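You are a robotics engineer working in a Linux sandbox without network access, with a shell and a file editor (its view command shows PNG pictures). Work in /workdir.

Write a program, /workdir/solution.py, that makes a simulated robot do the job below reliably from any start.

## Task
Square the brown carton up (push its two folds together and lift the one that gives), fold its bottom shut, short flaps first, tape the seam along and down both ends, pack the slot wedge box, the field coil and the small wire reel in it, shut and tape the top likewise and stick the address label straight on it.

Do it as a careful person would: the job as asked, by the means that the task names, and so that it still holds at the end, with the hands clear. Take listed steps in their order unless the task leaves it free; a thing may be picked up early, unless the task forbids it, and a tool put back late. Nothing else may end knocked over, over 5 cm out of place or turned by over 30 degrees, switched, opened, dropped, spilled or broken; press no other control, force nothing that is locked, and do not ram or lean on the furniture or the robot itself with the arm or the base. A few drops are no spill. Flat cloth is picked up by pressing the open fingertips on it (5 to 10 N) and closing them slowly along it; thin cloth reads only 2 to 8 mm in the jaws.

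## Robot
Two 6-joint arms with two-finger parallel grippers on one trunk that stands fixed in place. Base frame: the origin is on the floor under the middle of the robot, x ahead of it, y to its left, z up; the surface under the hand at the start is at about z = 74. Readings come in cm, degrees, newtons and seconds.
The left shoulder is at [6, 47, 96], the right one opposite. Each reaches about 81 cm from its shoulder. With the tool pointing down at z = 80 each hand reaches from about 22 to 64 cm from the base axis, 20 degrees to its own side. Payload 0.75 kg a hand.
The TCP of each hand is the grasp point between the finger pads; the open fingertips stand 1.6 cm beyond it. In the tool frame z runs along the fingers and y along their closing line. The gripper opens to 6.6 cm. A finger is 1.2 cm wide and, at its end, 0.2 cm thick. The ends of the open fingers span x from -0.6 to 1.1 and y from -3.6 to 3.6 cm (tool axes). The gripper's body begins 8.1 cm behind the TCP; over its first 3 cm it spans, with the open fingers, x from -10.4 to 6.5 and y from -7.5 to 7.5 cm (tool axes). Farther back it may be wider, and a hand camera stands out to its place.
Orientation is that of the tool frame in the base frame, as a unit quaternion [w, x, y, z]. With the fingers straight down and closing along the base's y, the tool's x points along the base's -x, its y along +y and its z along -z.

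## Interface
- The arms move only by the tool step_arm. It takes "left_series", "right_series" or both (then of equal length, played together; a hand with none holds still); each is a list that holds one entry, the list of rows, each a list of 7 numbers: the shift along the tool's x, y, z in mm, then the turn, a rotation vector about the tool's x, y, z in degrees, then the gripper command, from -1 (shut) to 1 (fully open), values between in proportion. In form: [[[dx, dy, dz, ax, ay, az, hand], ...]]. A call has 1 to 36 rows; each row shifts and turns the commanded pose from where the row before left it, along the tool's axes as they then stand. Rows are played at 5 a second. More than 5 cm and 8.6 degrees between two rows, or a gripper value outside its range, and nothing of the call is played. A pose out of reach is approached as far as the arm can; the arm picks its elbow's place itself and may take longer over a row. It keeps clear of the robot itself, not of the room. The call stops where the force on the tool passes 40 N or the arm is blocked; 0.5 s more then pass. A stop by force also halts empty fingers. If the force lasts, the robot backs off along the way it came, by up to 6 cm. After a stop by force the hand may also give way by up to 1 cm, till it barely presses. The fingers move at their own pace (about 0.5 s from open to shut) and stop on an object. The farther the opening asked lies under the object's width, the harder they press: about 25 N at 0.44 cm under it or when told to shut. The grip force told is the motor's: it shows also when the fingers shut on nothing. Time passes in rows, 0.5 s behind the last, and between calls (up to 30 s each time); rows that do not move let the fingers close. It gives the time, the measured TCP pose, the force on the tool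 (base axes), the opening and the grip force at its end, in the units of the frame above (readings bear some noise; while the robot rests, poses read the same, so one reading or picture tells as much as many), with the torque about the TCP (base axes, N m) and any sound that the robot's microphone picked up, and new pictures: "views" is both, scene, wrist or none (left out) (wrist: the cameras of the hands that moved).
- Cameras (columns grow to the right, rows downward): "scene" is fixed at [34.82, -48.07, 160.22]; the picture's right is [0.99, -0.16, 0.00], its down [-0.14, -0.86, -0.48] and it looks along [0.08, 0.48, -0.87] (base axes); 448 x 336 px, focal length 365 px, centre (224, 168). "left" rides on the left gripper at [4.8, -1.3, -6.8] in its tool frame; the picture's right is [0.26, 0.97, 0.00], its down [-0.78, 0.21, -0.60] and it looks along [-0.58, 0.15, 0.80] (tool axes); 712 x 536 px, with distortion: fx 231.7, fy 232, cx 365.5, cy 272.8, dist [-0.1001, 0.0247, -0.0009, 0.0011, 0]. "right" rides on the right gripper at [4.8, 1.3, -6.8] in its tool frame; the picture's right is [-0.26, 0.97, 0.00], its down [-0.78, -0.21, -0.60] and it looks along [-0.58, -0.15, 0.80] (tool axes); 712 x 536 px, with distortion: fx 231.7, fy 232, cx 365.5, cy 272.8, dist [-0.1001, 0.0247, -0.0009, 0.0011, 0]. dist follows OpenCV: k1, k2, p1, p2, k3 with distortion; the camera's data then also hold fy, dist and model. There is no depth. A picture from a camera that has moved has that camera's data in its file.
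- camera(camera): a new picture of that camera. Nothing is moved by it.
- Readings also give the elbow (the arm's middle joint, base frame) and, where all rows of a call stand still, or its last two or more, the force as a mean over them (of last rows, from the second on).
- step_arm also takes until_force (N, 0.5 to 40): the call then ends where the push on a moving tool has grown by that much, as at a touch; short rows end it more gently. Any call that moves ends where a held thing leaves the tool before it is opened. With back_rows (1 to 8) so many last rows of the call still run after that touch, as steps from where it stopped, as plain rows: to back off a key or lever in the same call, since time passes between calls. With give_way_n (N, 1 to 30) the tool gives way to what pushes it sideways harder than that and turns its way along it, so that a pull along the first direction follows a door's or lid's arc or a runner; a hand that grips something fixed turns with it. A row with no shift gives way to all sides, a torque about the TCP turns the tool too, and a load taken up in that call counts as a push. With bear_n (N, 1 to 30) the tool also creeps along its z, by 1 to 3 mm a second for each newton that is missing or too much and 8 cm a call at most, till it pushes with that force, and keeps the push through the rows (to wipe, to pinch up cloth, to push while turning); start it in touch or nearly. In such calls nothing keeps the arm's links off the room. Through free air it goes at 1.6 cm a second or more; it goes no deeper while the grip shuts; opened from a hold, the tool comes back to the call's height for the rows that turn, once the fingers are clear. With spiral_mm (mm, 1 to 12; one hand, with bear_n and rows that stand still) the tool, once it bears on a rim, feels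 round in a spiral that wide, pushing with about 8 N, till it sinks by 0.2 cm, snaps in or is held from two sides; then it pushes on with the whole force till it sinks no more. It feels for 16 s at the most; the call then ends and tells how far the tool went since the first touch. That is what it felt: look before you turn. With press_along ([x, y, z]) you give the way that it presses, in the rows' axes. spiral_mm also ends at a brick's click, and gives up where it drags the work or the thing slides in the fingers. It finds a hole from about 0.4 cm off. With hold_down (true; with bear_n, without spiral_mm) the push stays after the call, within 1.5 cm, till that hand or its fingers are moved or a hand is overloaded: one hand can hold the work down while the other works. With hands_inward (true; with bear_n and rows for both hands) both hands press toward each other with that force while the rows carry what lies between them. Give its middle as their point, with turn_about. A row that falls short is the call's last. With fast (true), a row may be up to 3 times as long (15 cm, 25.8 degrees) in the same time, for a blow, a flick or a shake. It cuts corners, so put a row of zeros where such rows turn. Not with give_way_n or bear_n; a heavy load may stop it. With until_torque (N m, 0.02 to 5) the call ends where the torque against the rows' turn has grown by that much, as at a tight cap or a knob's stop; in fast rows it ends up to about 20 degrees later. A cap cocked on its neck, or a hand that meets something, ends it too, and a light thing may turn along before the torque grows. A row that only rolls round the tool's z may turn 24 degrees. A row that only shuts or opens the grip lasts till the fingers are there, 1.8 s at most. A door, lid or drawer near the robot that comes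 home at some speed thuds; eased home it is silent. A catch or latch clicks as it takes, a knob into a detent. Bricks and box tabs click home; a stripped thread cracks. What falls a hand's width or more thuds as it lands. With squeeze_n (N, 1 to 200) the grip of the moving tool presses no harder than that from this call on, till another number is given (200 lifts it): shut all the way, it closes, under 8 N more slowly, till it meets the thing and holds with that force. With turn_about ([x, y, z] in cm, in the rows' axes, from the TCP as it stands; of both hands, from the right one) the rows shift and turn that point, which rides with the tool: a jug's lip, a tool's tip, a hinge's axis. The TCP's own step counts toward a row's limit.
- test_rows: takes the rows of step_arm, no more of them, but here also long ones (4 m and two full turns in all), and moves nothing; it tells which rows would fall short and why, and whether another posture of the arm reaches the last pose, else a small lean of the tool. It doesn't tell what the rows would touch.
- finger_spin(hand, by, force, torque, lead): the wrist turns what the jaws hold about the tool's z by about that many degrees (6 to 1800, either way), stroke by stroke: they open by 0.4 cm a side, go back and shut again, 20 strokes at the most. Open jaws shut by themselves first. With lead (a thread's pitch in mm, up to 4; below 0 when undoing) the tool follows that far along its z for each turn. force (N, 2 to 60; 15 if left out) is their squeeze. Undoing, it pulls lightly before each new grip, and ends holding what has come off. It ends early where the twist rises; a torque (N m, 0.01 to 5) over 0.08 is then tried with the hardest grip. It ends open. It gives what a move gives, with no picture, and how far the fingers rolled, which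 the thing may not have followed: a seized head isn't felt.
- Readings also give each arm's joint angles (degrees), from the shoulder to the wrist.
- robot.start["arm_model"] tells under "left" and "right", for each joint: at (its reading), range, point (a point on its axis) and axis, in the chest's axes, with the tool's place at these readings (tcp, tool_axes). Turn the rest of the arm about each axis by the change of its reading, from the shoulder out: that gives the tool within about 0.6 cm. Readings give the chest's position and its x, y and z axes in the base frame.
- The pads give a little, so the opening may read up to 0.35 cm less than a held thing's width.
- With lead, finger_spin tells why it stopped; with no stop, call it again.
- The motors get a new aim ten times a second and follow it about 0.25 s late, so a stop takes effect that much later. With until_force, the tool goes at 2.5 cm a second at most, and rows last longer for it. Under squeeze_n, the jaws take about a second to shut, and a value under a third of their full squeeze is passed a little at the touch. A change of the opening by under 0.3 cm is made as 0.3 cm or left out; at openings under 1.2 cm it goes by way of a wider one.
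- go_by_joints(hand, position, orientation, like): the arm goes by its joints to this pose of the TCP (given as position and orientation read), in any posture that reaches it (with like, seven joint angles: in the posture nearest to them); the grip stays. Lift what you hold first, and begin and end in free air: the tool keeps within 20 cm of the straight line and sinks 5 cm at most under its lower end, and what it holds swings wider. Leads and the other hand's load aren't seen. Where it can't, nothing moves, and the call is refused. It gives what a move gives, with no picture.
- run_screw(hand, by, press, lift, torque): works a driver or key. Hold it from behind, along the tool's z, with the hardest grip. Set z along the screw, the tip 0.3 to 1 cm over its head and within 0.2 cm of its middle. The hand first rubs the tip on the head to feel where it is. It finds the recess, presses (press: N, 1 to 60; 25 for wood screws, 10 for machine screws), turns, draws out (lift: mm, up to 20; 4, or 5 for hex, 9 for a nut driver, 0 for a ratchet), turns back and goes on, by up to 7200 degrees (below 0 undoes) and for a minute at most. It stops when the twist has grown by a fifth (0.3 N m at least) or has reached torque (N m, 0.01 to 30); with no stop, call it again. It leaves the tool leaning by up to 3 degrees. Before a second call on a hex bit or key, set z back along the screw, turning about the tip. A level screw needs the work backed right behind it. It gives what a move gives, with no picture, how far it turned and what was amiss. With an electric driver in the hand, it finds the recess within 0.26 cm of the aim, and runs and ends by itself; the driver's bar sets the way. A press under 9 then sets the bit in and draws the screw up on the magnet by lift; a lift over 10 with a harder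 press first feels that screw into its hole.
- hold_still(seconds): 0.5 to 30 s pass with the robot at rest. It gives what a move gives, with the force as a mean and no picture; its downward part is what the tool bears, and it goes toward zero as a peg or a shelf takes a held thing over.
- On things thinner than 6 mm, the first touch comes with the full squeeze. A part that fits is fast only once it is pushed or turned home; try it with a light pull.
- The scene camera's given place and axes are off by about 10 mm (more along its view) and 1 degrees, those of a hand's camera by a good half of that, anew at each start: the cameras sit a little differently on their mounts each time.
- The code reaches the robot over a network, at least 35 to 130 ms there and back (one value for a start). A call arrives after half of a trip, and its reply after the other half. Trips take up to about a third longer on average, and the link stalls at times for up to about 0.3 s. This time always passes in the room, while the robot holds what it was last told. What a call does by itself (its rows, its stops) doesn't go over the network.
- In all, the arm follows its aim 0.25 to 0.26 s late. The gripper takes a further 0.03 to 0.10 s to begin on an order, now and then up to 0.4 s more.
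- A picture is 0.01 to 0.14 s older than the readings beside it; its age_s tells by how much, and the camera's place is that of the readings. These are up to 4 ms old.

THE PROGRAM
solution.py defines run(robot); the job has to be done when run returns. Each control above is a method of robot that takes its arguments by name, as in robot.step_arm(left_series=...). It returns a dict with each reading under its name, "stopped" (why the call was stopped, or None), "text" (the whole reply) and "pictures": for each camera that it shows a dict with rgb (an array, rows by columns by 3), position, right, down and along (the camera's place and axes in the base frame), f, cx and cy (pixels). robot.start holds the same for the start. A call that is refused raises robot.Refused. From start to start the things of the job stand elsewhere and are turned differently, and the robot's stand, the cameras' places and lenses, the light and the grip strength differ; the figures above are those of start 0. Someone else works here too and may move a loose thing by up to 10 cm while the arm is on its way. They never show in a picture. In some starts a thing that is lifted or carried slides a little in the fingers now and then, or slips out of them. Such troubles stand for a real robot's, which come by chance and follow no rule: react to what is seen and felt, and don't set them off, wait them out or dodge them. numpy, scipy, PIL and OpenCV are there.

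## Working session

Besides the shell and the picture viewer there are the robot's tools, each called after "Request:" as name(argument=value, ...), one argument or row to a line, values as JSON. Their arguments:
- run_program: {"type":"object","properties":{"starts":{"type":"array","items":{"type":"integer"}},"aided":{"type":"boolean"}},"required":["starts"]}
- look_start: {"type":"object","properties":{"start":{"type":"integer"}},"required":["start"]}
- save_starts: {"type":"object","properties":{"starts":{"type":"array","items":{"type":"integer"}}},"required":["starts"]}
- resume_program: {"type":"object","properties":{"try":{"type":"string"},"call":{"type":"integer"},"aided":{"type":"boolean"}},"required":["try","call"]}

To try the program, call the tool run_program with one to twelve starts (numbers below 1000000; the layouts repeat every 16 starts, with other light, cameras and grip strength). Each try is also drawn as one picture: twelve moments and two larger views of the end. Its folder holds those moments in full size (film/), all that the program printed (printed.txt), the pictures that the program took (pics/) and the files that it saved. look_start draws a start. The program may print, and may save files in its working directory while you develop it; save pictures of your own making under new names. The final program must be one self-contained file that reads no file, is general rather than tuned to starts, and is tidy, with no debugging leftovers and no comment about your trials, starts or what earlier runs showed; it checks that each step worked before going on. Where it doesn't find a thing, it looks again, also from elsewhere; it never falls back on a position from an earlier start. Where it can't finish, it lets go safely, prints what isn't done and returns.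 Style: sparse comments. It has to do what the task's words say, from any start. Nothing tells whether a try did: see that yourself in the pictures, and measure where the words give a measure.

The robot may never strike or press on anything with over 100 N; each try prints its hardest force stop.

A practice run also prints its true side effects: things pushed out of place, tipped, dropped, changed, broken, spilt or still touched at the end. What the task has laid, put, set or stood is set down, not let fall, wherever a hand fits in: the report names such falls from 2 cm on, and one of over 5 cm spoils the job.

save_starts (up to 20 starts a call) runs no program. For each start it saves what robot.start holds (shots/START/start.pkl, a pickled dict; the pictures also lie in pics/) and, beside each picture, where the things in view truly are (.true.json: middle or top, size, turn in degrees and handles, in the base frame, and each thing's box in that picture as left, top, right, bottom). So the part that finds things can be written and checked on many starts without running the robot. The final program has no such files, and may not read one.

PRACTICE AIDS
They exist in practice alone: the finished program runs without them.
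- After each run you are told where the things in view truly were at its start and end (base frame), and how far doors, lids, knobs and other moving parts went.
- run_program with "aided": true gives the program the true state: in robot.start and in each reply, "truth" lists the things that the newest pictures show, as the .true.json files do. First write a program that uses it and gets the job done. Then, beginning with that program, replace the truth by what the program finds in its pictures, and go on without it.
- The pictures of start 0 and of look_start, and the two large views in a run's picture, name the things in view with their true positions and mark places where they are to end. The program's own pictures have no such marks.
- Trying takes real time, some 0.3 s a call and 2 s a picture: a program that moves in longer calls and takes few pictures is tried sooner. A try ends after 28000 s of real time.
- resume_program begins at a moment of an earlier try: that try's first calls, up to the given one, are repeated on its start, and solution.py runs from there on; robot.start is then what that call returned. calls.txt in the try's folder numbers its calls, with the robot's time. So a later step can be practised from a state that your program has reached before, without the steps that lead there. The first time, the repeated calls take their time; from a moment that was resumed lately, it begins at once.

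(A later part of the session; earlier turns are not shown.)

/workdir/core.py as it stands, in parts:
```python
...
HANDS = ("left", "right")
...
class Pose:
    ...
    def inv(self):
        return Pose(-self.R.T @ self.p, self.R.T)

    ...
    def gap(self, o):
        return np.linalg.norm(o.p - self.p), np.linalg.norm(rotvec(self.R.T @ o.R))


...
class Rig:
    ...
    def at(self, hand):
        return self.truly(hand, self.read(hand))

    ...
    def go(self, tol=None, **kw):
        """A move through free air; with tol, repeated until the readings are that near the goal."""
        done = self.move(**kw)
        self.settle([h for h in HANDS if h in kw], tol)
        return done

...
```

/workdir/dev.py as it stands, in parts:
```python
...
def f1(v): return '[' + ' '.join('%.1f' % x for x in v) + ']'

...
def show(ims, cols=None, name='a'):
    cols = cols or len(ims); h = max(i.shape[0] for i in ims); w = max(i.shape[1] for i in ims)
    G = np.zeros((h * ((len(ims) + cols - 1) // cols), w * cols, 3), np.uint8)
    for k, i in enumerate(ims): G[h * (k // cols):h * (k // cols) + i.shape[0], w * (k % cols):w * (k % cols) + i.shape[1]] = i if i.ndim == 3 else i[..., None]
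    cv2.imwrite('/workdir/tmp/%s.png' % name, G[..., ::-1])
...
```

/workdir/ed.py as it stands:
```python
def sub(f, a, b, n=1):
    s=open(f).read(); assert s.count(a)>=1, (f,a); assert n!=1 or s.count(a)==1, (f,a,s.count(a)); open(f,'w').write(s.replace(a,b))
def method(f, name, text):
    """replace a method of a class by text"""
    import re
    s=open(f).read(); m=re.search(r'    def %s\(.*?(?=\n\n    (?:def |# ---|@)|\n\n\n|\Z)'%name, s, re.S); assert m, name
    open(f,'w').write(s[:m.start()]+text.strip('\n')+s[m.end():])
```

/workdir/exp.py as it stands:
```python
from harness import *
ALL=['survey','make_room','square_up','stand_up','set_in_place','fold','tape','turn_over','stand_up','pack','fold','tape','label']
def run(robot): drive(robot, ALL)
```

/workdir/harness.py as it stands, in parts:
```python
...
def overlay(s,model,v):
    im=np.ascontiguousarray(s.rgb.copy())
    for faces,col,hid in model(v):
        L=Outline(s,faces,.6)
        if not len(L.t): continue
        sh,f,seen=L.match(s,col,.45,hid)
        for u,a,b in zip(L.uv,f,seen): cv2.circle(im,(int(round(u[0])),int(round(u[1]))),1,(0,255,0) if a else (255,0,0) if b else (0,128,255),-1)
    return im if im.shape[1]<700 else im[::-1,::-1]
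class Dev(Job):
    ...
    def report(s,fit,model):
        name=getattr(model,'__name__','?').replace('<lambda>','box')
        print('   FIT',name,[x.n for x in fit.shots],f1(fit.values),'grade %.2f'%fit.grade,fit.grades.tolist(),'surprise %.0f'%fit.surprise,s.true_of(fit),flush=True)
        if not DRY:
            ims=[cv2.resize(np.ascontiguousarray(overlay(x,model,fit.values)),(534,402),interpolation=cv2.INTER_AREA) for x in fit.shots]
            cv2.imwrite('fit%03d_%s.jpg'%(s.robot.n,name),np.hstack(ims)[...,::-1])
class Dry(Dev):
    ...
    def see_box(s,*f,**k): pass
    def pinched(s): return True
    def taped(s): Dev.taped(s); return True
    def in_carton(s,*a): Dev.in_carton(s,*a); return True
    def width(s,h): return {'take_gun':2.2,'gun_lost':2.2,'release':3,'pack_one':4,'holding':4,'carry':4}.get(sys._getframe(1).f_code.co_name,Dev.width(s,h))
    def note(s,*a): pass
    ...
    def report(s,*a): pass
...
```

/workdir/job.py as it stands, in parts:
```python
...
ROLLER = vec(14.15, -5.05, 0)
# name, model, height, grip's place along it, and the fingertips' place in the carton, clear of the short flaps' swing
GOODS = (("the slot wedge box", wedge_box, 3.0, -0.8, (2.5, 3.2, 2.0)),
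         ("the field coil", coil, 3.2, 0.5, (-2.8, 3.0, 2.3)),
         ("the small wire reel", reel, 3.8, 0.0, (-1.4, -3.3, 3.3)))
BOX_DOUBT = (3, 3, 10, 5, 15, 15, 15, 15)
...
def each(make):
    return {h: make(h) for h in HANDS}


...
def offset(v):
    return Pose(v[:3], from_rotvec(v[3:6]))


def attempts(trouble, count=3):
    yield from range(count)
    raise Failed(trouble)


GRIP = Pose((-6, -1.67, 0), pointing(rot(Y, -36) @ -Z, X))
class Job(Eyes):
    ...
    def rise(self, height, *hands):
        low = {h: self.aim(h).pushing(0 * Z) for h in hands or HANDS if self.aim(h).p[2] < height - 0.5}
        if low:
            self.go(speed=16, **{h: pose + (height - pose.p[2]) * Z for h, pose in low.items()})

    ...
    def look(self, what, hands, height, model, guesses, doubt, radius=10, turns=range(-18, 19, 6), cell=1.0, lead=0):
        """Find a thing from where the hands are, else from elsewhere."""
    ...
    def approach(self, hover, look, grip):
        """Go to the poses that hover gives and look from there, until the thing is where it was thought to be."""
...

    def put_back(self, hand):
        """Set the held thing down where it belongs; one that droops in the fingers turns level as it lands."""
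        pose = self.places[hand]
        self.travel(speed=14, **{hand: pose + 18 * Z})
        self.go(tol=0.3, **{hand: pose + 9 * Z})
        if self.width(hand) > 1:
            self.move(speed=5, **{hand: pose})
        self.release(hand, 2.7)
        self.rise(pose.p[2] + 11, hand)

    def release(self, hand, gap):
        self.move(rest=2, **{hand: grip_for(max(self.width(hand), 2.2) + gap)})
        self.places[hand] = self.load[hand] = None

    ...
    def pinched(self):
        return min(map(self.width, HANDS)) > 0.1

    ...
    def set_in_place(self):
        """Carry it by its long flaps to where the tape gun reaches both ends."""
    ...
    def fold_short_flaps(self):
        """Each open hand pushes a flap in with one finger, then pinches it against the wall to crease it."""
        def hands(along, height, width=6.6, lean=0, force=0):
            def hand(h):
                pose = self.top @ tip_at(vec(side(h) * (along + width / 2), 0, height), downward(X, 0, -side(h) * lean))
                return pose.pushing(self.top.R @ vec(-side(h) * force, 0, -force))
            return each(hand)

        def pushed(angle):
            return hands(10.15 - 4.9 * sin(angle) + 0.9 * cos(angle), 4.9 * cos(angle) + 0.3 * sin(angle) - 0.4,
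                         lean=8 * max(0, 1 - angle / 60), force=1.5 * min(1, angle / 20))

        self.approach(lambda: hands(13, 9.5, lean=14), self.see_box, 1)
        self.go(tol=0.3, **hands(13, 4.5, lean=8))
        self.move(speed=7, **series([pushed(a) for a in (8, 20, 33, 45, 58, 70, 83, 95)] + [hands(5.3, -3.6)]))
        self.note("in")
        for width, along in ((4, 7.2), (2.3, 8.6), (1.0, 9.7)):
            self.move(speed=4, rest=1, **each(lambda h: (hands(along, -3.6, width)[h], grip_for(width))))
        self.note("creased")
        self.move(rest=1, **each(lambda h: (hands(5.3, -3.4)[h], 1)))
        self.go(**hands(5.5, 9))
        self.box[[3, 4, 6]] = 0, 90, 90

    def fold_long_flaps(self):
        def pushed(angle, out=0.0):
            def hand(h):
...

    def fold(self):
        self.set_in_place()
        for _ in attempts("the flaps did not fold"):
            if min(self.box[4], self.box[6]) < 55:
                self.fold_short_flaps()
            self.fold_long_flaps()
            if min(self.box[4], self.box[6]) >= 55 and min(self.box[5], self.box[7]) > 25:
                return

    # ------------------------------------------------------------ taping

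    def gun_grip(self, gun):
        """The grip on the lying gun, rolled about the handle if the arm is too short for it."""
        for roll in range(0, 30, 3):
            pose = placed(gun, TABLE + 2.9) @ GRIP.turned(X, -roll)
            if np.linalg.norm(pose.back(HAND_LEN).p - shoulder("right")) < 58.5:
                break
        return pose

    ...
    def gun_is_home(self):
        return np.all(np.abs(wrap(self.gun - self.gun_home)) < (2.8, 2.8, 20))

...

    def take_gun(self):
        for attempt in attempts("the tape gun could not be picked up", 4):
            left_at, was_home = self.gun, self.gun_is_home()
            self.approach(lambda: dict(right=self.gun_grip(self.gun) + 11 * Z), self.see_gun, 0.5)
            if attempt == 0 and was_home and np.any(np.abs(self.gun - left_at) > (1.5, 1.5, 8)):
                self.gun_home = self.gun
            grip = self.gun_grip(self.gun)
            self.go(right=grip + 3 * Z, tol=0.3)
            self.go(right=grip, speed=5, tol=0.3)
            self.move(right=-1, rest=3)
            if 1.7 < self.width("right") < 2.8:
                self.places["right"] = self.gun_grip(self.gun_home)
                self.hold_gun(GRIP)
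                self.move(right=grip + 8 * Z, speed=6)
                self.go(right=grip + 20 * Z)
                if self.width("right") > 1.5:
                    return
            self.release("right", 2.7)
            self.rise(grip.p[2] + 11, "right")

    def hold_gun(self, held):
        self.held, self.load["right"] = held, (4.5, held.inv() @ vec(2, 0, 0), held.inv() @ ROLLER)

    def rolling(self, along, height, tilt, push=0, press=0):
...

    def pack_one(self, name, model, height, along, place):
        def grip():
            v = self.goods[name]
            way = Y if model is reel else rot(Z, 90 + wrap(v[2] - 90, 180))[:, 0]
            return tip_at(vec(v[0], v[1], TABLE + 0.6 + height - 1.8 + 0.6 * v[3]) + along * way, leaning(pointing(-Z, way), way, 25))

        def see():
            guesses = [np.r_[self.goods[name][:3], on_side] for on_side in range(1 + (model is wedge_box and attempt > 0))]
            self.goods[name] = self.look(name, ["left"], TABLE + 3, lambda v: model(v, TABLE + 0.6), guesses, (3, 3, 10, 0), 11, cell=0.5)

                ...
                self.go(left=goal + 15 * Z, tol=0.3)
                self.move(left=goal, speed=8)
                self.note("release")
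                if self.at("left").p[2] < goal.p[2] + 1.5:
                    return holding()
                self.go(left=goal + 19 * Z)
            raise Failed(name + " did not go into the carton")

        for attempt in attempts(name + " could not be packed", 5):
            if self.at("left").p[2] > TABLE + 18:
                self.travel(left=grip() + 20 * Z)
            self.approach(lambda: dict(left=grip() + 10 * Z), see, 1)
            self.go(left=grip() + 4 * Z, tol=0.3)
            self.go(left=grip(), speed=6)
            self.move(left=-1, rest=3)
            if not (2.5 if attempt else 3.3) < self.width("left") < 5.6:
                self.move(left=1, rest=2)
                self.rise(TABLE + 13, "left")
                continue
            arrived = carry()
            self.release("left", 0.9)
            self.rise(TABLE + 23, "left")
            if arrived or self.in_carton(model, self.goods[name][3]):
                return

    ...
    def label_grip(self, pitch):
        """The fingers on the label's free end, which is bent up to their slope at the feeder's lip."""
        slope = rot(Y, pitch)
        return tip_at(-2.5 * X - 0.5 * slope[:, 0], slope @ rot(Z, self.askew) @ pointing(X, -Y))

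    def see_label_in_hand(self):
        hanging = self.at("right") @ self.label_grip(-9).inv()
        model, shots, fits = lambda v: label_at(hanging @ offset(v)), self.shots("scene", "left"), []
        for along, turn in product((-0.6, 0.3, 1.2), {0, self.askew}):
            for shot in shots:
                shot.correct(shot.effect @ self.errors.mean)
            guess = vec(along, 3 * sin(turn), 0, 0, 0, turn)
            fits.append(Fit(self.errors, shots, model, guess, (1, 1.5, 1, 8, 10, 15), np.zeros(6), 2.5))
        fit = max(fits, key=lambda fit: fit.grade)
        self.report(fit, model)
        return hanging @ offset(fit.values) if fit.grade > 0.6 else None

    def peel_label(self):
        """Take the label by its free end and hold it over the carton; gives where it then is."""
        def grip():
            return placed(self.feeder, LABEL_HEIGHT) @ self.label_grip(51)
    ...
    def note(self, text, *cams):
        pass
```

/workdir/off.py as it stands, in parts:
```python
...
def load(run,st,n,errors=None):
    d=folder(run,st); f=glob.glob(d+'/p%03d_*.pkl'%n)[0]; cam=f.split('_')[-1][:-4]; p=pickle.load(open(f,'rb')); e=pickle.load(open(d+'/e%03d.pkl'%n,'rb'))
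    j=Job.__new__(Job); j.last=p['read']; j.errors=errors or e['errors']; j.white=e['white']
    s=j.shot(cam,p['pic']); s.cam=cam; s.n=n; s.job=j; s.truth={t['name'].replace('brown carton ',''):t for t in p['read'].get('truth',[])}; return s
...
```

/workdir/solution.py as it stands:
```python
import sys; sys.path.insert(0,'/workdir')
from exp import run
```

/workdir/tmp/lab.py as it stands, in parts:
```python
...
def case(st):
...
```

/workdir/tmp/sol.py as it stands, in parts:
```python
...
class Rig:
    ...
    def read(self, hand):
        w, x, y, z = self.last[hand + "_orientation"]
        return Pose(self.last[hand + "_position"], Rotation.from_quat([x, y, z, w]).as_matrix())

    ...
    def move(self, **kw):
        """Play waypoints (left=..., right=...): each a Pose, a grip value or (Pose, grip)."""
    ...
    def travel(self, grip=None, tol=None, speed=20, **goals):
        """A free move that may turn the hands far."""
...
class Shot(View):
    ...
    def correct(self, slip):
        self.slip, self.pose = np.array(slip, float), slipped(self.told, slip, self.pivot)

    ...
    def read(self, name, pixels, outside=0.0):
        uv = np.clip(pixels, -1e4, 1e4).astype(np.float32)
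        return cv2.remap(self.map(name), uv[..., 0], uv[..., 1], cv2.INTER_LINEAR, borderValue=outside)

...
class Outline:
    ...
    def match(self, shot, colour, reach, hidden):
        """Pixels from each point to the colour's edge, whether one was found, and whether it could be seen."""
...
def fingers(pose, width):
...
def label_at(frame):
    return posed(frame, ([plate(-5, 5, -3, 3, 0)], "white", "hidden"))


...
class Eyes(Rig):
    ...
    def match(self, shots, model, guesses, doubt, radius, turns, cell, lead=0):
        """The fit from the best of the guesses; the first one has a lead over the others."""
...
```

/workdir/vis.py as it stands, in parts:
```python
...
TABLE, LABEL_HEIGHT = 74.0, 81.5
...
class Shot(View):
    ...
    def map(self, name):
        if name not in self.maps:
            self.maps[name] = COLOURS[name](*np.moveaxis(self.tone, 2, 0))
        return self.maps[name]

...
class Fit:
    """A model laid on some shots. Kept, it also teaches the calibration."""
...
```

View /workdir/tmp/a.png

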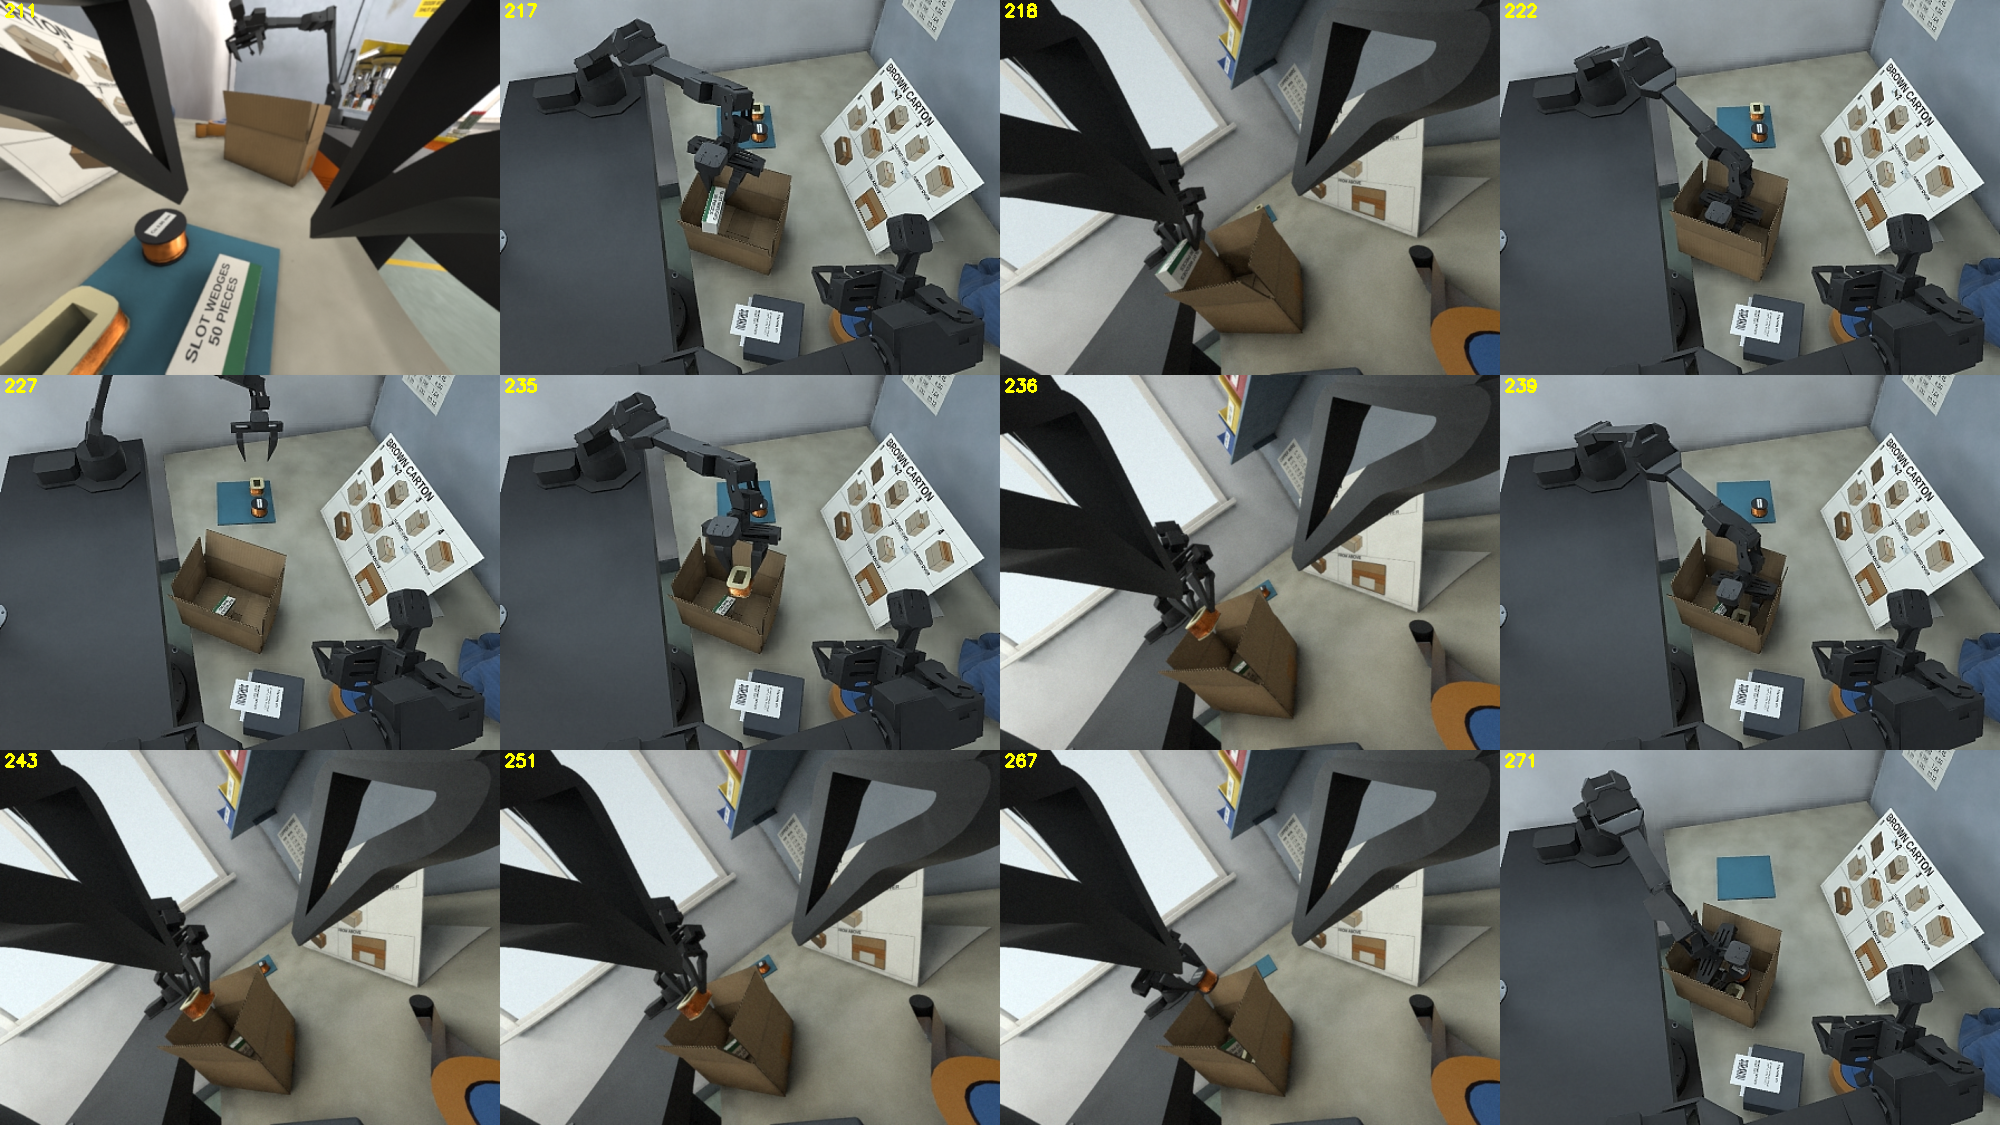

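```bash
cd /workdir && python3 - <<'EOF'
from off import *
for st in (54,):
    for n in (210,211,217,218):
        s=load(87,st,n); j=s.job; t=s.truth.get('slot wedge box'); 
        print(n,t and (t['centre'],t['yaw'],t['tilt']), 'at',f1(j.at('left').p),'read',f1(j.read('left').p), t and f1(j.at('left').inv()@vec(*t['centre'])))
s=load(87,54,211); j=s.job
im=np.ascontiguousarray(overlay(s,fingers(j.at('left'),6.6),0))
show([im, cv2.resize(load(87,54,217).rgb[90:240,120:320],(712,536),interpolation=cv2.INTER_CUBIC)],2)
EOF
for d in runs/087_start*; do echo $d; awk '/>> pack2/{f=1} />> fold2/{f=0} f' $d/log.txt | grep -A6 -E "TRUE (slot|field|small)" | grep -E "TRUE (slot|field|small)| mv " | cut -c1-120 | awk '/TRUE/{printf "\n  %s", substr($0,index($0,"] [")+2,22) substr($0,index($0,"TRUE")+14,12); c=0; next} {c++; if(c<=4) printf " | %s %s %s %s", $5,$6,$7,$NF}'; echo; done
```

```text
210 ([41.9, 33.3, 76.1], -100.0, 0) at [41.2 32.9 87.4] read [41.5 32.8 87.3] [5.2 0.7 10.0]
211 ([41.9, 33.3, 76.1], -100.0, 0) at [41.2 32.9 87.4] read [41.5 32.8 87.3] [5.2 0.7 10.0]
217 ([30.5, -10.1, 95.7], -113.0, 94) at [31.8 -6.5 96.7] read [31.7 -7.4 96.2] [-2.9 1.1 2.4]
218 ([30.5, -10.1, 95.7], -113.0, 94) at [31.8 -6.5 96.7] read [31.7 -7.4 96.2] [-2.9 1.1 2.4]
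runs/087_start52

  [42.6 31.2 -88.0 0.0]  [43.0 30.0] | L[43.7 30.1 81.8] w6.6 | L[43.6 30.1 77.7] w6.6 | L[43.6 30.1 77.6] w4.1 | L[43.5 29.3 98.2] w4.1
  [51.3 36.4 -88.5 0.0]  [51.9 35.1] | L[52.5 36.3 82.1] w6.6 | L[52.2 36.8 78.2] w6.6 | L[52.2 36.8 78.2] w4.2 | L[52.3 35.9 97.8] w4.2
  [51.9 26.7 -82.8 0.0]  [52.1 25.3] | L[52.9 26.0 83.0] w6.6 | L[52.9 26.0 78.6] w6.6 | L[52.8 25.9 78.5] w4.8 | L[52.3 25.8 98.1] w4.8
runs/087_start53

  [42.7 31.0 -99.4 0.0]  [42.3 30.9] | L[42.7 30.5 82.0] w6.6 | L[42.8 30.6 77.9] w6.6 | L[42.8 30.6 77.8] w4.1 | L[42.5 30.3 97.9] w4.1
  [52.3 34.4 -99.3 0.0]  [52.0 34.2] | L[52.6 35.1 82.2] w6.6 | L[52.6 35.3 78.2] w6.6 | L[52.6 35.4 78.1] w4.2 | L[52.3 34.9 97.8] w4.2
  [50.8 24.7 -100.0 0.0] [50.4 24.5] | L[50.9 25.1 82.8] w6.6 | L[50.8 25.2 78.8] w6.6 | L[50.8 25.2 78.7] w4.8 | L[50.5 24.9 98.3] w4.8
runs/087_start54

  [41.6 33.7 -99.6 0.0]  [41.9 33.3] | L[41.7 33.2 81.3] w6.6 | L[43.2 33.0 78.4] w6.6 | L[42.3 33.3 77.3] w3.4 | L[41.5 32.9 96.3] w3.2
  [51.3 37.0 -99.8 0.0]  [51.5 36.6] | L[51.4 37.7 81.3] w6.6 | L[52.0 37.8 81.7] w6.6 | L[51.7 37.8 77.6] w6.6 | L[51.6 37.9 77.5] w4.2
  [49.7 27.2 -98.5 0.0]  [49.9 26.9] | L[49.8 27.2 82.2] w6.6 | L[49.9 27.4 78.2] w6.6 | L[49.9 27.4 78.1] w4.8 | L[50.0 27.1 97.5] w4.8
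runs/087_start55

  [41.8 31.0 -90.4 0.0]  [41.4 30.9] | L[41.2 30.3 81.4] w6.6 | L[41.2 30.4 77.4] w6.6 | L[41.3 30.4 77.3] w4.1 | L[41.4 30.6 97.3] w4.1
  [50.8 35.9 -90.5 0.0]  [50.4 35.8] | L[50.2 36.6 81.7] w6.6 | L[50.1 36.7 77.6] w6.6 | L[50.1 36.7 77.5] w4.2 | L[50.4 36.8 97.3] w4.2
  [50.9 26.2 -93.5 0.0]  [50.5 26.1] | L[50.4 26.4 82.2] w6.6 | L[50.4 26.5 78.2] w6.6 | L[50.3 26.5 78.1] w4.9 | L[50.6 26.6 97.5] w4.9
runs/087_start57

  [41.4 34.4 -99.1 0.0]  [41.5 34.0] | L[41.1 33.6 81.2] w6.5 | L[40.9 33.9 77.1] w6.5 | L[40.9 33.9 77.0] w4.1 | L[41.4 33.5 97.0] w4.1
  [51.0 37.8 -100.4 0.0] [51.1 37.4] | L[50.9 38.4 81.3] w6.6 | L[51.0 38.4 77.4] w6.6 | L[51.0 38.4 77.3] w4.2 | L[51.3 38.5 96.7] w4.2
  [49.5 28.2 -110.6 0.0] [49.6 27.8] | L[49.1 28.2 81.9] w6.6 | L[49.4 28.1 77.9] w6.6 | L[49.4 28.1 77.9] w4.8 | L[49.5 28.3 97.5] w4.9
runs/087_start59

  [41.4 34.4 -99.5 0.0]  [41.8 34.1] | L[41.6 33.8 81.2] w6.6 | L[41.3 34.0 77.1] w6.6 | L[41.2 34.0 77.0] w4.1 | L[41.8 33.5 97.3] w4.1
  [51.1 37.7 -99.6 0.0]  [51.5 37.3] | L[51.5 38.4 81.5] w6.6 | L[51.3 38.5 77.3] w6.6 | L[51.3 38.5 77.2] w4.2 | L[51.8 38.0 96.8] w4.2
  [49.5 28.0 -92.8 0.0]  [49.8 27.7] | L[49.5 28.2 81.9] w6.6 | L[49.5 28.3 77.8] w6.6 | L[49.5 28.4 77.8] w4.8 | L[49.9 27.8 97.7] w4.8
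runs/087_start61

  [40.7 31.6 -72.0 0.0]  [41.1 31.1] | L[41.3 30.9 81.6] w6.6 | L[41.7 31.0 81.5] w6.6 | L[41.5 31.0 77.4] w6.6 | L[41.5 31.0 77.3] w4.1
  [47.7 39.1 -72.3 0.0]  [48.1 38.5] | L[48.1 39.8 81.8] w6.6 | L[48.0 39.8 77.6] w6.6 | L[48.0 39.8 77.5] w4.2 | L[48.2 39.8 97.9] w4.2
  [50.9 29.8 -75.3 0.0]  [51.2 29.2] | L[51.6 29.8 82.5] w6.6 | L[51.5 29.9 78.3] w6.6 | L[51.5 29.9 78.3] w4.8 | L[51.6 29.7 98.0] w4.8
runs/087_start62

  [42.8 34.6 -105.6 0.0] [42.9 34.4] | L[42.1 34.1 81.2] w6.6 | L[42.3 34.2 77.1] w6.6 | L[42.4 34.2 77.0] w4.1 | L[42.7 33.7 97.0] w4.1
  [52.8 36.9 -105.5 0.0] [52.8 36.6] | L[52.9 37.7 81.3] w6.6 | L[52.7 37.5 77.3] w6.6 | L[52.7 37.5 77.3] w4.2 | L[52.7 37.2 96.6] w4.2
  [50.3 27.4 -113.2 0.0] [50.2 27.1] | L[49.9 27.6 82.0] w6.6 | L[49.8 27.6 77.8] w6.6 | L[49.8 27.6 77.7] w4.8 | L[50.2 27.3 97.2] w4.8
runs/087_start64

  [42.3 31.7 -100.9 0.0] [42.2 31.7] | L[41.9 30.9 81.2] w6.6 | L[41.7 31.1 77.2] w6.6 | L[41.7 31.1 77.1] w4.1 | L[42.1 31.1 97.1] w4.1
  [52.0 34.8 -101.2 0.0] [51.9 34.7] | L[51.9 35.5 81.5] w6.6 | L[51.8 35.6 77.4] w6.6 | L[51.8 35.5 77.3] w4.2 | L[52.0 35.5 97.2] w4.2
  [50.3 25.2 -100.7 0.0] [50.1 25.1] | L[49.8 25.4 81.9] w6.6 | L[49.8 25.6 77.6] w6.6 | L[49.9 25.6 77.6] w4.7 | L[50.2 25.2 97.3] w4.7
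runs/087_start65

  [43.6 32.4 -88.1 0.0]  [43.6 32.5] | L[43.8 32.3 81.7] w6.6 | L[44.1 32.4 77.7] w6.6 | L[44.1 32.4 77.7] w4.1 | L[43.9 31.9 97.6] w4.1
  [52.3 37.7 -88.9 0.0]  [52.4 37.7] | L[52.6 38.8 82.1] w6.6 | L[52.9 39.0 78.0] w6.6 | L[52.8 39.0 77.9] w4.2 | L[52.6 38.8 97.7] w4.2
  [52.8 27.9 -88.3 0.0]  [52.8 27.9] | L[53.1 28.5 82.5] w6.6 | L[53.2 28.7 78.6] w6.6 | L[53.1 28.7 78.5] w5.0 | L[53.0 28.2 98.2] w5.0
runs/087_start66

  [40.1 31.2 -90.7 0.0]  [40.4 31.4] | L[40.0 31.0 81.2] w6.6 | L[39.9 31.1 77.2] w6.6 | L[39.9 31.1 77.2] w4.1 | L[40.5 30.9 97.2] w4.1
  [49.2 35.8 -91.0 0.0]  [49.5 36.1] | L[49.1 36.8 81.5] w6.6 | L[48.9 36.9 77.3] w6.6 | L[49.0 36.9 77.3] w4.2 | L[49.5 36.7 97.2] w4.2
  [49.1 26.1 -85.0 0.0]  [49.4 26.3] | L[49.1 26.4 82.0] w6.6 | L[49.0 26.5 77.9] w6.6 | L[49.0 26.5 77.9] w4.9 | L[49.3 26.8 97.3] w4.9
runs/087_start67

  [43.9 32.1 -95.8 0.0]  [43.7 32.3] | L[43.1 31.8 81.0] w6.6 | L[43.1 31.8 77.0] w6.6 | L[43.0 31.8 77.0] w4.1 | L[43.5 31.9 96.7] w4.1
  [53.3 36.1 -96.1 0.0]  [53.1 36.3] | L[52.8 37.2 81.2] w6.6 | L[52.7 37.4 77.3] w6.6 | L[52.6 37.4 77.1] w4.2 | L[53.1 37.3 96.5] w4.2
  [52.4 26.3 -98.9 0.0]  [52.2 26.6] | L[51.7 27.1 81.5] w6.6 | L[51.8 27.0 77.7] w6.6 | L[51.7 27.0 77.7] w4.8 | L[52.0 26.6 96.9] w4.8
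```

View /workdir/tmp/a.png

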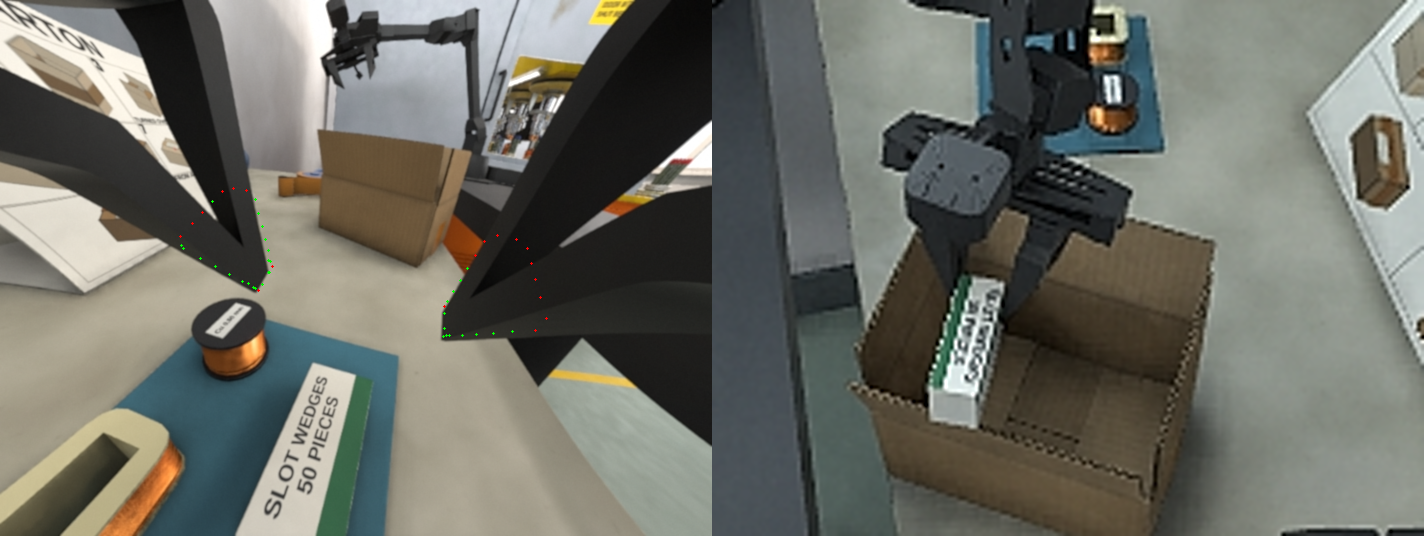

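```bash
cd /workdir && for d in runs/087_start* runs/082_start*; do echo -n "$(basename $d) "; grep -B1 "~ creased" $d/log.txt | grep " mv " | sed -E 's/.*\] w([0-9.]+) \|.*\] w([0-9.]+)(.{0,22}).*/\1 \2\3 |/' | tr '\n' ' '; grep -A8 "~ creased" $d/log.txt | grep -oE "(let|rit|leb|rib)f=[0-9.]+" | tr '\n' ' '; echo; done; awk '/>> /{s=$2} /FIT/{c[s]++} END{for(k in c) printf "%s:%d ",k,c[k]}' runs/087_start57/log.txt; echo; grep -E "signs|>>" runs/087_start57/log.txt | cut -c1-200
```

```text
087_start52 1.0 1.0 stopped in row 2 (rig | 1.3 1.4 stopped in row 2 (rig | lebf=168.6 ribf=166.4 letf=165.3 ritf=163.6 letf=90.3 ritf=90.6 letf=90.6 ritf=90.6 
087_start53 1.3 1.4 stopped in row 2 (lef | 1.1 1.3 stopped in row 2 (lef | lebf=163.1 ribf=161.2 letf=166.7 ritf=162.7 letf=90.6 ritf=90.6 letf=90.7 ritf=90.7 
087_start54 1.0 1.1 | 5.3 0.9 stopped in row 2 (rig | lebf=168.2 ribf=166.3 letf=104.6 ritf=169.2 letf=61.2 ritf=91.4 letf=61.1 ritf=91.4 
087_start55 1.3 1.3 stopped in row 2 (rig | 0.9 0.9 stopped in row 2 (rig | 1.0 1.1 stopped in row 2 (lef | lebf=165.6 ribf=161.2 lebf=94.1 letf=170.9 ritf=169.4 letf=93.4 ritf=91.1 letf=93.4 ritf=91.1 letf=170 ritf=166.4 letf=97.5 ritf=94.8 letf=97.6 ritf=94.7 
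087_start57 1.0 1.0 stopped in row 2 (rig | 1.3 1.0 stopped in row 2 (lef | lebf=168.7 ribf=167.9 lebf=93.3 letf=165 ritf=167.3 letf=90.1 ritf=90.4 letf=90.4 ritf=90.4 
087_start59 1.0 1.4 stopped in row 2 (rig | 1.0 0.7 stopped in row 3 (rig | lebf=167 ribf=159.6 lebf=93.1 lebf=93.1 letf=168.4 ritf=167.4 letf=92.5 ritf=91.4 letf=92.5 ritf=91.6 
087_start61 1.1 1.1 stopped in row 2 (lef | 1.0 1.1 stopped in row 2 (lef | lebf=168.9 ribf=165.2 letf=169.2 ritf=165.8 letf=91.3 ritf=89.5 letf=92.4 ritf=93.4 
087_start62 0.9 1.1 stopped in row 2 (lef | 1.1 1.1 stopped in row 2 (lef | lebf=170.8 ribf=166 lebf=95.4 ribf=93.3 lebf=95.4 ribf=93.2 letf=167 ritf=166.3 letf=90.9 ritf=89.7 letf=90.9 ritf=90.5 
087_start64 1.1 0.7 | 1.1 1.0 stopped in row 2 (lef | lebf=166.7 ribf=164.7 letf=166.4 ritf=169.2 letf=91 ritf=91.5 letf=91.2 ritf=92 
087_start65 1.0 1.2 stopped in row 2 (lef | 1.1 1.1 | lebf=168.8 ribf=162.7 letf=167.6 ritf=164.2 letf=89.8 ritf=88.3 letf=90.9 ritf=90.9 
087_start66 1.4 1.1 stopped in row 2 (lef | 1.1 1.1 | lebf=162.7 ribf=166.2 letf=167.6 ritf=172 letf=88.2 ritf=87.2 letf=90.3 ritf=90.3 
087_start67 1.1 1.1 stopped in row 2 (rig | 1.3 1.3 stopped in row 2 (rig | lebf=166.4 ribf=167.5 letf=164.5 ritf=163.8 letf=90.5 ritf=91.3 letf=90.6 ritf=91.2 
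082_start40 1.3 1.1 stopped in row 2 (lef | 1.4 1.1 stopped in row 2 (lef | lebf=165 ribf=164.8 letf=166.1 ritf=166 letf=91.9 ritf=90 letf=91.9 ritf=91 
082_start41 
082_start42 1.1 1.3 stopped in row 2 (lef | 1.3 1.4 stopped in row 2 (lef | lebf=168.5 ribf=163.2 letf=167.1 ritf=161 letf=91.9 ritf=89.3 letf=91.8 ritf=90.8 
082_start43 1.3 1.4 stopped in row 2 (lef | 1.0 1.0 stopped in row 2 (rig | 1.1 1.2 stopped in row 2 (lef | 0.9 1.1 | 1.4 1.3 stopped in row 2 (lef | lebf=166.9 ribf=160.8 lebf=168.8 ribf=168.7 lebf=105.2 ribf=105.2 lebf=103 ribf=103.1 letf=168.2 ritf=165.6 letf=91.6 ritf=90.7 letf=91.6 ritf=90.7 letf=170.6 ritf=167.2 letf=96.6 ritf=95 letf=96.6 ritf=95 letf=166.8 ritf=166.4 letf=98.9 ritf=97.5 
082_start44 1.0 1.0 stopped in row 2 (rig | 1.1 1.4 stopped in row 2 (lef | 1.0 1.0 stopped in row 2 (lef | lebf=168.5 ribf=160.9 letf=166.8 ritf=167.5 letf=91.9 ritf=90.4 letf=91.9 ritf=90.4 letf=169.9 ritf=167.5 letf=96.6 ritf=95.2 letf=96.6 ritf=95.2 
082_start45 1.4 1.4 stopped in row 2 (rig | lebf=166.3 ribf=163.7 
082_start46 1.3 1.4 stopped in row 2 (rig | 1.4 1.2 stopped in row 2 (lef | lebf=162 ribf=166.7 letf=165.5 ritf=165.4 letf=91.2 ritf=89.6 letf=91.1 ritf=90.5 
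082_start47 1.3 0.8 stopped in row 2 (rig | 1.3 1.4 stopped in row 2 (rig | lebf=165 ribf=168.2 ribf=93.5 ribf=93.5 letf=165.8 ritf=167.7 letf=91.9 ritf=91.4 letf=91.9 ritf=91.4 
082_start48 0.9 1.1 stopped in row 2 (lef | 1.0 1.0 stopped in row 2 (lef | lebf=170.5 ribf=166.1 letf=168.9 ritf=167.6 letf=93 ritf=92.6 letf=93.1 ritf=92.7 
082_start49 1.0 0.8 | 1.2 1.4 stopped in row 2 (lef | 1.1 1.0 | lebf=168.6 ribf=172 letf=165.3 ritf=159.7 letf=89.8 ritf=87.7 letf=90.8 ritf=90.8 letf=155.2 ritf=128.7 letf=89.8 ritf=87.8 letf=89.8 ritf=87.8 
082_start50 1.1 0.9 stopped in row 2 (rig | lebf=168.3 ribf=169 
082_start51 1.1 1.3 stopped in row 2 (rig | lebf=167.3 ribf=161.7 lebf=92.7 lebf=92.7 
tape:8 survey:8 square_up:1 pack2:9 turn_over:2 set_in_place:2 make_room:2 label2:4 fold2:3 stand_up2:1 stand_up:1 tape2:4 fold:3 
>> survey
>> make_room
>> square_up
>> stand_up
>> set_in_place
>> fold
>> tape
   ~ signs [0.1, 0.77, 0.74, 0.71, 0.7, 0.68, 0.66, 0.65, 0.64, 0.62, 0.61, 0.01, 0.51, 0.85, 0.83] #155 lebf=93.2 | carton [32.1 -10.9 86.6] yaw -31 tilt 90 lag [0.1 -0.1 -0.0] [0.0 0.0 0.0] 
   ~ signs [0.8, 0.76, 0.73, 0.71, 0.69, 0.67, 0.65, 0.65, 0.64, 0.62, 0.63, 0.42, 0.45, 0.86, 0.88] #214 lebf=93.2 | carton [32.0 -11.1 86.6] yaw -31 tilt 90 lag [0.1 -0.2 -0.0] [0.0 0.0 0.0] 
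>> turn_over
>> stand_up2
>> pack2
>> fold2
>> tape2
   ~ signs [0.76, 0.74, 0.73, 0.71, 0.7, 0.69, 0.67, 0.63, 0.61, 0.6, 0.6, 0.55, 0.57, 0.89, 0.75] #401 batf=90.1 frtf=90.3 letf=90.1 ritf=90.4 | carton [39.6 0.6 79.2] yaw -33 tilt 90 pe gun [54.5 -3
>> label2
```

```bash
cd /workdir && cp job.py job_087.py && python3 - <<'EOF'
from ed import *
method('job.py','see_label_in_hand','''    def see_label_in_hand(self):
        """The label as it usually hangs in the fingers, else in any way."""
        hanging = self.at("right") @ self.label_grip(-9).inv()
        model, shots = lambda v: label_at(hanging @ offset(v)), self.shots("scene", "left")
        for doubt, least in (((1, 1.5, 0.4, 3, 2, 4), 0.75), ((1, 1.5, 1, 8, 10, 15), 0.6)):
            fits = []
            for along in (-0.6, 0.3, 1.2):
                for shot in shots:
                    shot.correct(shot.effect @ self.errors.mean)
                fits.append(Fit(self.errors, shots, model, along * np.eye(6)[0], doubt, np.zeros(6), 2.5))
            fit = max(fits, key=lambda fit: fit.grade)
            self.report(fit, model)
            if fit.grade > least:
                return hanging @ offset(fit.values)
''')
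sub('job.py','''    def put_back(self, hand):''','''    def moved(self, hand, model, values):
        """Whether a last look from close by shows the thing elsewhere."""
        fit = self.match(self.shots("scene", hand), model, values, (3, 3, 10, 0)[:len(values)], 11, range(-18, 19, 6), 0.6)
        return fit.grade > 0.6 and fit.count > 15 and np.linalg.norm((fit.values - values)[:2]) > 1.2

    def put_back(self, hand):''')
method('job.py','take_gun','''    def take_gun(self):
        untouched = self.gun_is_home()
        for attempt in attempts("the tape gun could not be picked up", 5):
            left_at = self.gun
            self.approach(lambda: dict(right=self.gun_grip(self.gun) + 11 * Z), self.see_gun, 0.5)
            if untouched and np.any(np.abs(self.gun - left_at) > (1.5, 1.5, 8)):
                self.gun_home = self.gun
            grip = self.gun_grip(self.gun)
            self.go(right=grip + 4 * Z, tol=0.3)
            if attempt > 1 or not self.moved("right", lying_gun, self.gun):
                untouched = False
                self.go(right=grip, speed=6, tol=0.3)
                self.move(right=-1, rest=3)
                if 1.7 < self.width("right") < 2.8:
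                    self.places["right"] = self.gun_grip(self.gun_home)
                    self.hold_gun(GRIP)
                    self.move(right=grip + 8 * Z, speed=6)
                    self.go(right=grip + 20 * Z)
                    if self.width("right") > 1.5:
                        return
                self.release("right", 2.7)
            self.rise(grip.p[2] + 11, "right")
''')
sub('job.py','''        for attempt in attempts(name + " could not be packed", 5):
            if self.at("left").p[2] > TABLE + 18:
                self.travel(left=grip() + 20 * Z)
            self.approach(lambda: dict(left=grip() + 10 * Z), see, 1)
            self.go(left=grip() + 4 * Z, tol=0.3)
            self.go(left=grip(), speed=6)
            self.move(left=-1, rest=3)
            if not (2.5 if attempt else 3.3) < self.width("left") < 5.6:
                self.move(left=1, rest=2)
''','''        def take(strict):
            self.go(left=grip() + 4 * Z, tol=0.3)
            if strict and self.moved("left", on_board, self.goods[name]):
                return False
            self.go(left=grip(), speed=6)
            if strict and self.at("left").gap(grip())[0] > 1:
                return False
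            self.move(left=-1, rest=3)
            return abs(self.width("left") - width + 1.2 * self.goods[name][3]) < (0.45 if strict else 1.3)

        on_board = lambda v: model(v, TABLE + 0.6)
        for attempt in attempts(name + " could not be packed", 6):
            if self.at("left").p[2] > TABLE + 18:
                self.travel(left=grip() + 20 * Z)
            self.approach(lambda: dict(left=grip() + 10 * Z), see, 1)
            if not take(attempt < 3):
                self.move(left=1, rest=2)
''')
sub('job.py','''self.look(name, ["left"], TABLE + 3, lambda v: model(v, TABLE + 0.6), guesses''','''self.look(name, ["left"], TABLE + 3, on_board, guesses''')
sub('job.py','def pack_one(self, name, model, height, along, place):','def pack_one(self, name, model, height, width, along, place):')
sub('job.py','''# name, model, height, grip's place along it, and the fingertips' place in the carton, clear of the short flaps' swing
GOODS = (("the slot wedge box", wedge_box, 3.0, -0.8, (2.5, 3.2, 2.0)),
         ("the field coil", coil, 3.2, 0.5, (-2.8, 3.0, 2.3)),
         ("the small wire reel", reel, 3.8, 0.0, (-1.4, -3.3, 3.3)))''','''# name, model, height, width, grip's place along it, and the fingertips' place in the carton, clear of the short flaps' swing
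GOODS = (("the slot wedge box", wedge_box, 3.0, 4.1, -0.8, (2.5, 3.2, 2.0)),
         ("the field coil", coil, 3.2, 4.2, 0.5, (-2.8, 3.0, 2.3)),
         ("the small wire reel", reel, 3.8, 4.9, 0.0, (-1.4, -3.3, 3.3)))''')
sub('job.py','''        self.note("creased")
        self.move(rest=1, **each(lambda h: (hands(5.3, -3.4)[h], 1)))
        self.go(**hands(5.5, 9))
        self.box[[3, 4, 6]] = 0, 90, 90
''','''        self.note("creased")
        creased = max(map(self.width, HANDS)) < 3
        self.move(rest=1, **each(lambda h: (hands(5.3, -3.4)[h], 1)))
        self.go(**hands(5.5, 9))
        self.box[[3, 4, 6]] = 0, 90, 90
        return creased
''')
method('job.py','fold','''    def fold(self):
        for _ in attempts("the flaps did not fold", 4):
            if max(self.box[5], self.box[7]) < 25:
                self.set_in_place()
                if not self.fold_short_flaps():
                    continue
            self.fold_long_flaps()
            if min(self.box[4], self.box[6]) >= 55 and min(self.box[5], self.box[7]) > 25:
                return
''')
sub('harness.py',"'pack_one':4,","'take':4.5,'pack_one':4,")
sub('harness.py',"    def pinched(s): return True","    def moved(s,*a): return False\n    def pinched(s): return True")
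sub('harness.py',"'take':4.5,","'take':4.5,'fold_short_flaps':1,")
EOF
grep -n "def take(strict)" -B45 -A30 job.py | grep -n "on_board" ; PIV=-19 python3 dry.py 3 2>&1 | tail -5; PIV=-19 python3 dry.py 9 2>&1 | tail -3
python3 - <<'EOF'
exec(open('/workdir/tmp/lab.py').read().split('for st in (52')[0])
for st in (52,53,55,57,59,61,62,64,65,66,67):
    S,j,v,fin=case(st); j.shots=lambda *a: S; j.report=lambda fit,m: print(st,f1(fit.values),fit.grades.tolist())
    j.see_label_in_hand()
EOF
```

```text
16:643-            self.goods[name] = self.look(name, ["left"], TABLE + 3, on_board, guesses, (3, 3, 10, 0), 11, cell=0.5)
48:675-            if strict and self.moved("left", on_board, self.goods[name]):
56:683-        on_board = lambda v: model(v, TABLE + 0.6)
DRY call 1 left room/pos/q 49.71746162163484 [42.8 31.6 97.9] [21.8  8.9 94.3  2.  76.3 21.4] jump 2 q2 -13
dry ok: calls 307 rows 2144
DRY call 1 left room/pos/q 41.713533634558175 [ 35.4  31.4 104. ] [ 26.7  -5.5 100.2   2.1  84.3  26.3] jump 2 q2 -13
DRY call 41 left room/pos/q 56.14039386798406 [32.3 19.3 99.8] [ 50.8 -12.5 121.9 -13.2  39.4  63.6] jump 5 q2 -12
dry ok: calls 307 rows 2148
52 [-0.3 0.2 -0.1 -0.6 0.3 -0.9] [[46, 47], [41, 41]]
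53 [-0.2 -0.3 -0.2 -1.8 -0.2 -1.1] [[25, 27], [42, 43]]
55 [-0.4 0.2 0.2 -0.9 0.0 -1.6] [[44, 47], [41, 41]]
57 [-0.7 0.5 0.1 -0.1 0.2 -1.1] [[21, 27], [36, 37]]
59 [-0.3 0.1 -0.1 -1.1 -1.0 -1.1] [[14, 18], [43, 44]]
61 [-0.3 -0.3 -0.0 -1.7 -0.3 -2.3] [[26, 26], [36, 37]]
62 [-0.4 0.1 -0.2 -1.3 -0.3 -2.1] [[26, 27], [44, 44]]
64 [-0.5 0.2 0.0 -1.0 -0.4 -0.5] [[47, 50], [43, 43]]
65 [-0.1 -0.1 -0.1 -1.0 0.4 -0.9] [[34, 37], [43, 43]]
66 [-0.3 0.3 0.0 -0.6 -0.4 -0.6] [[47, 47], [42, 43]]
67 [-0.7 0.2 -0.0 -0.4 0.5 -1.0] [[15, 19], [41, 42]]
```

```bash
cd /workdir && python3 assemble.py && python3 -m pyflakes solution.py 2>/dev/null
```

```text
1617 lines
```

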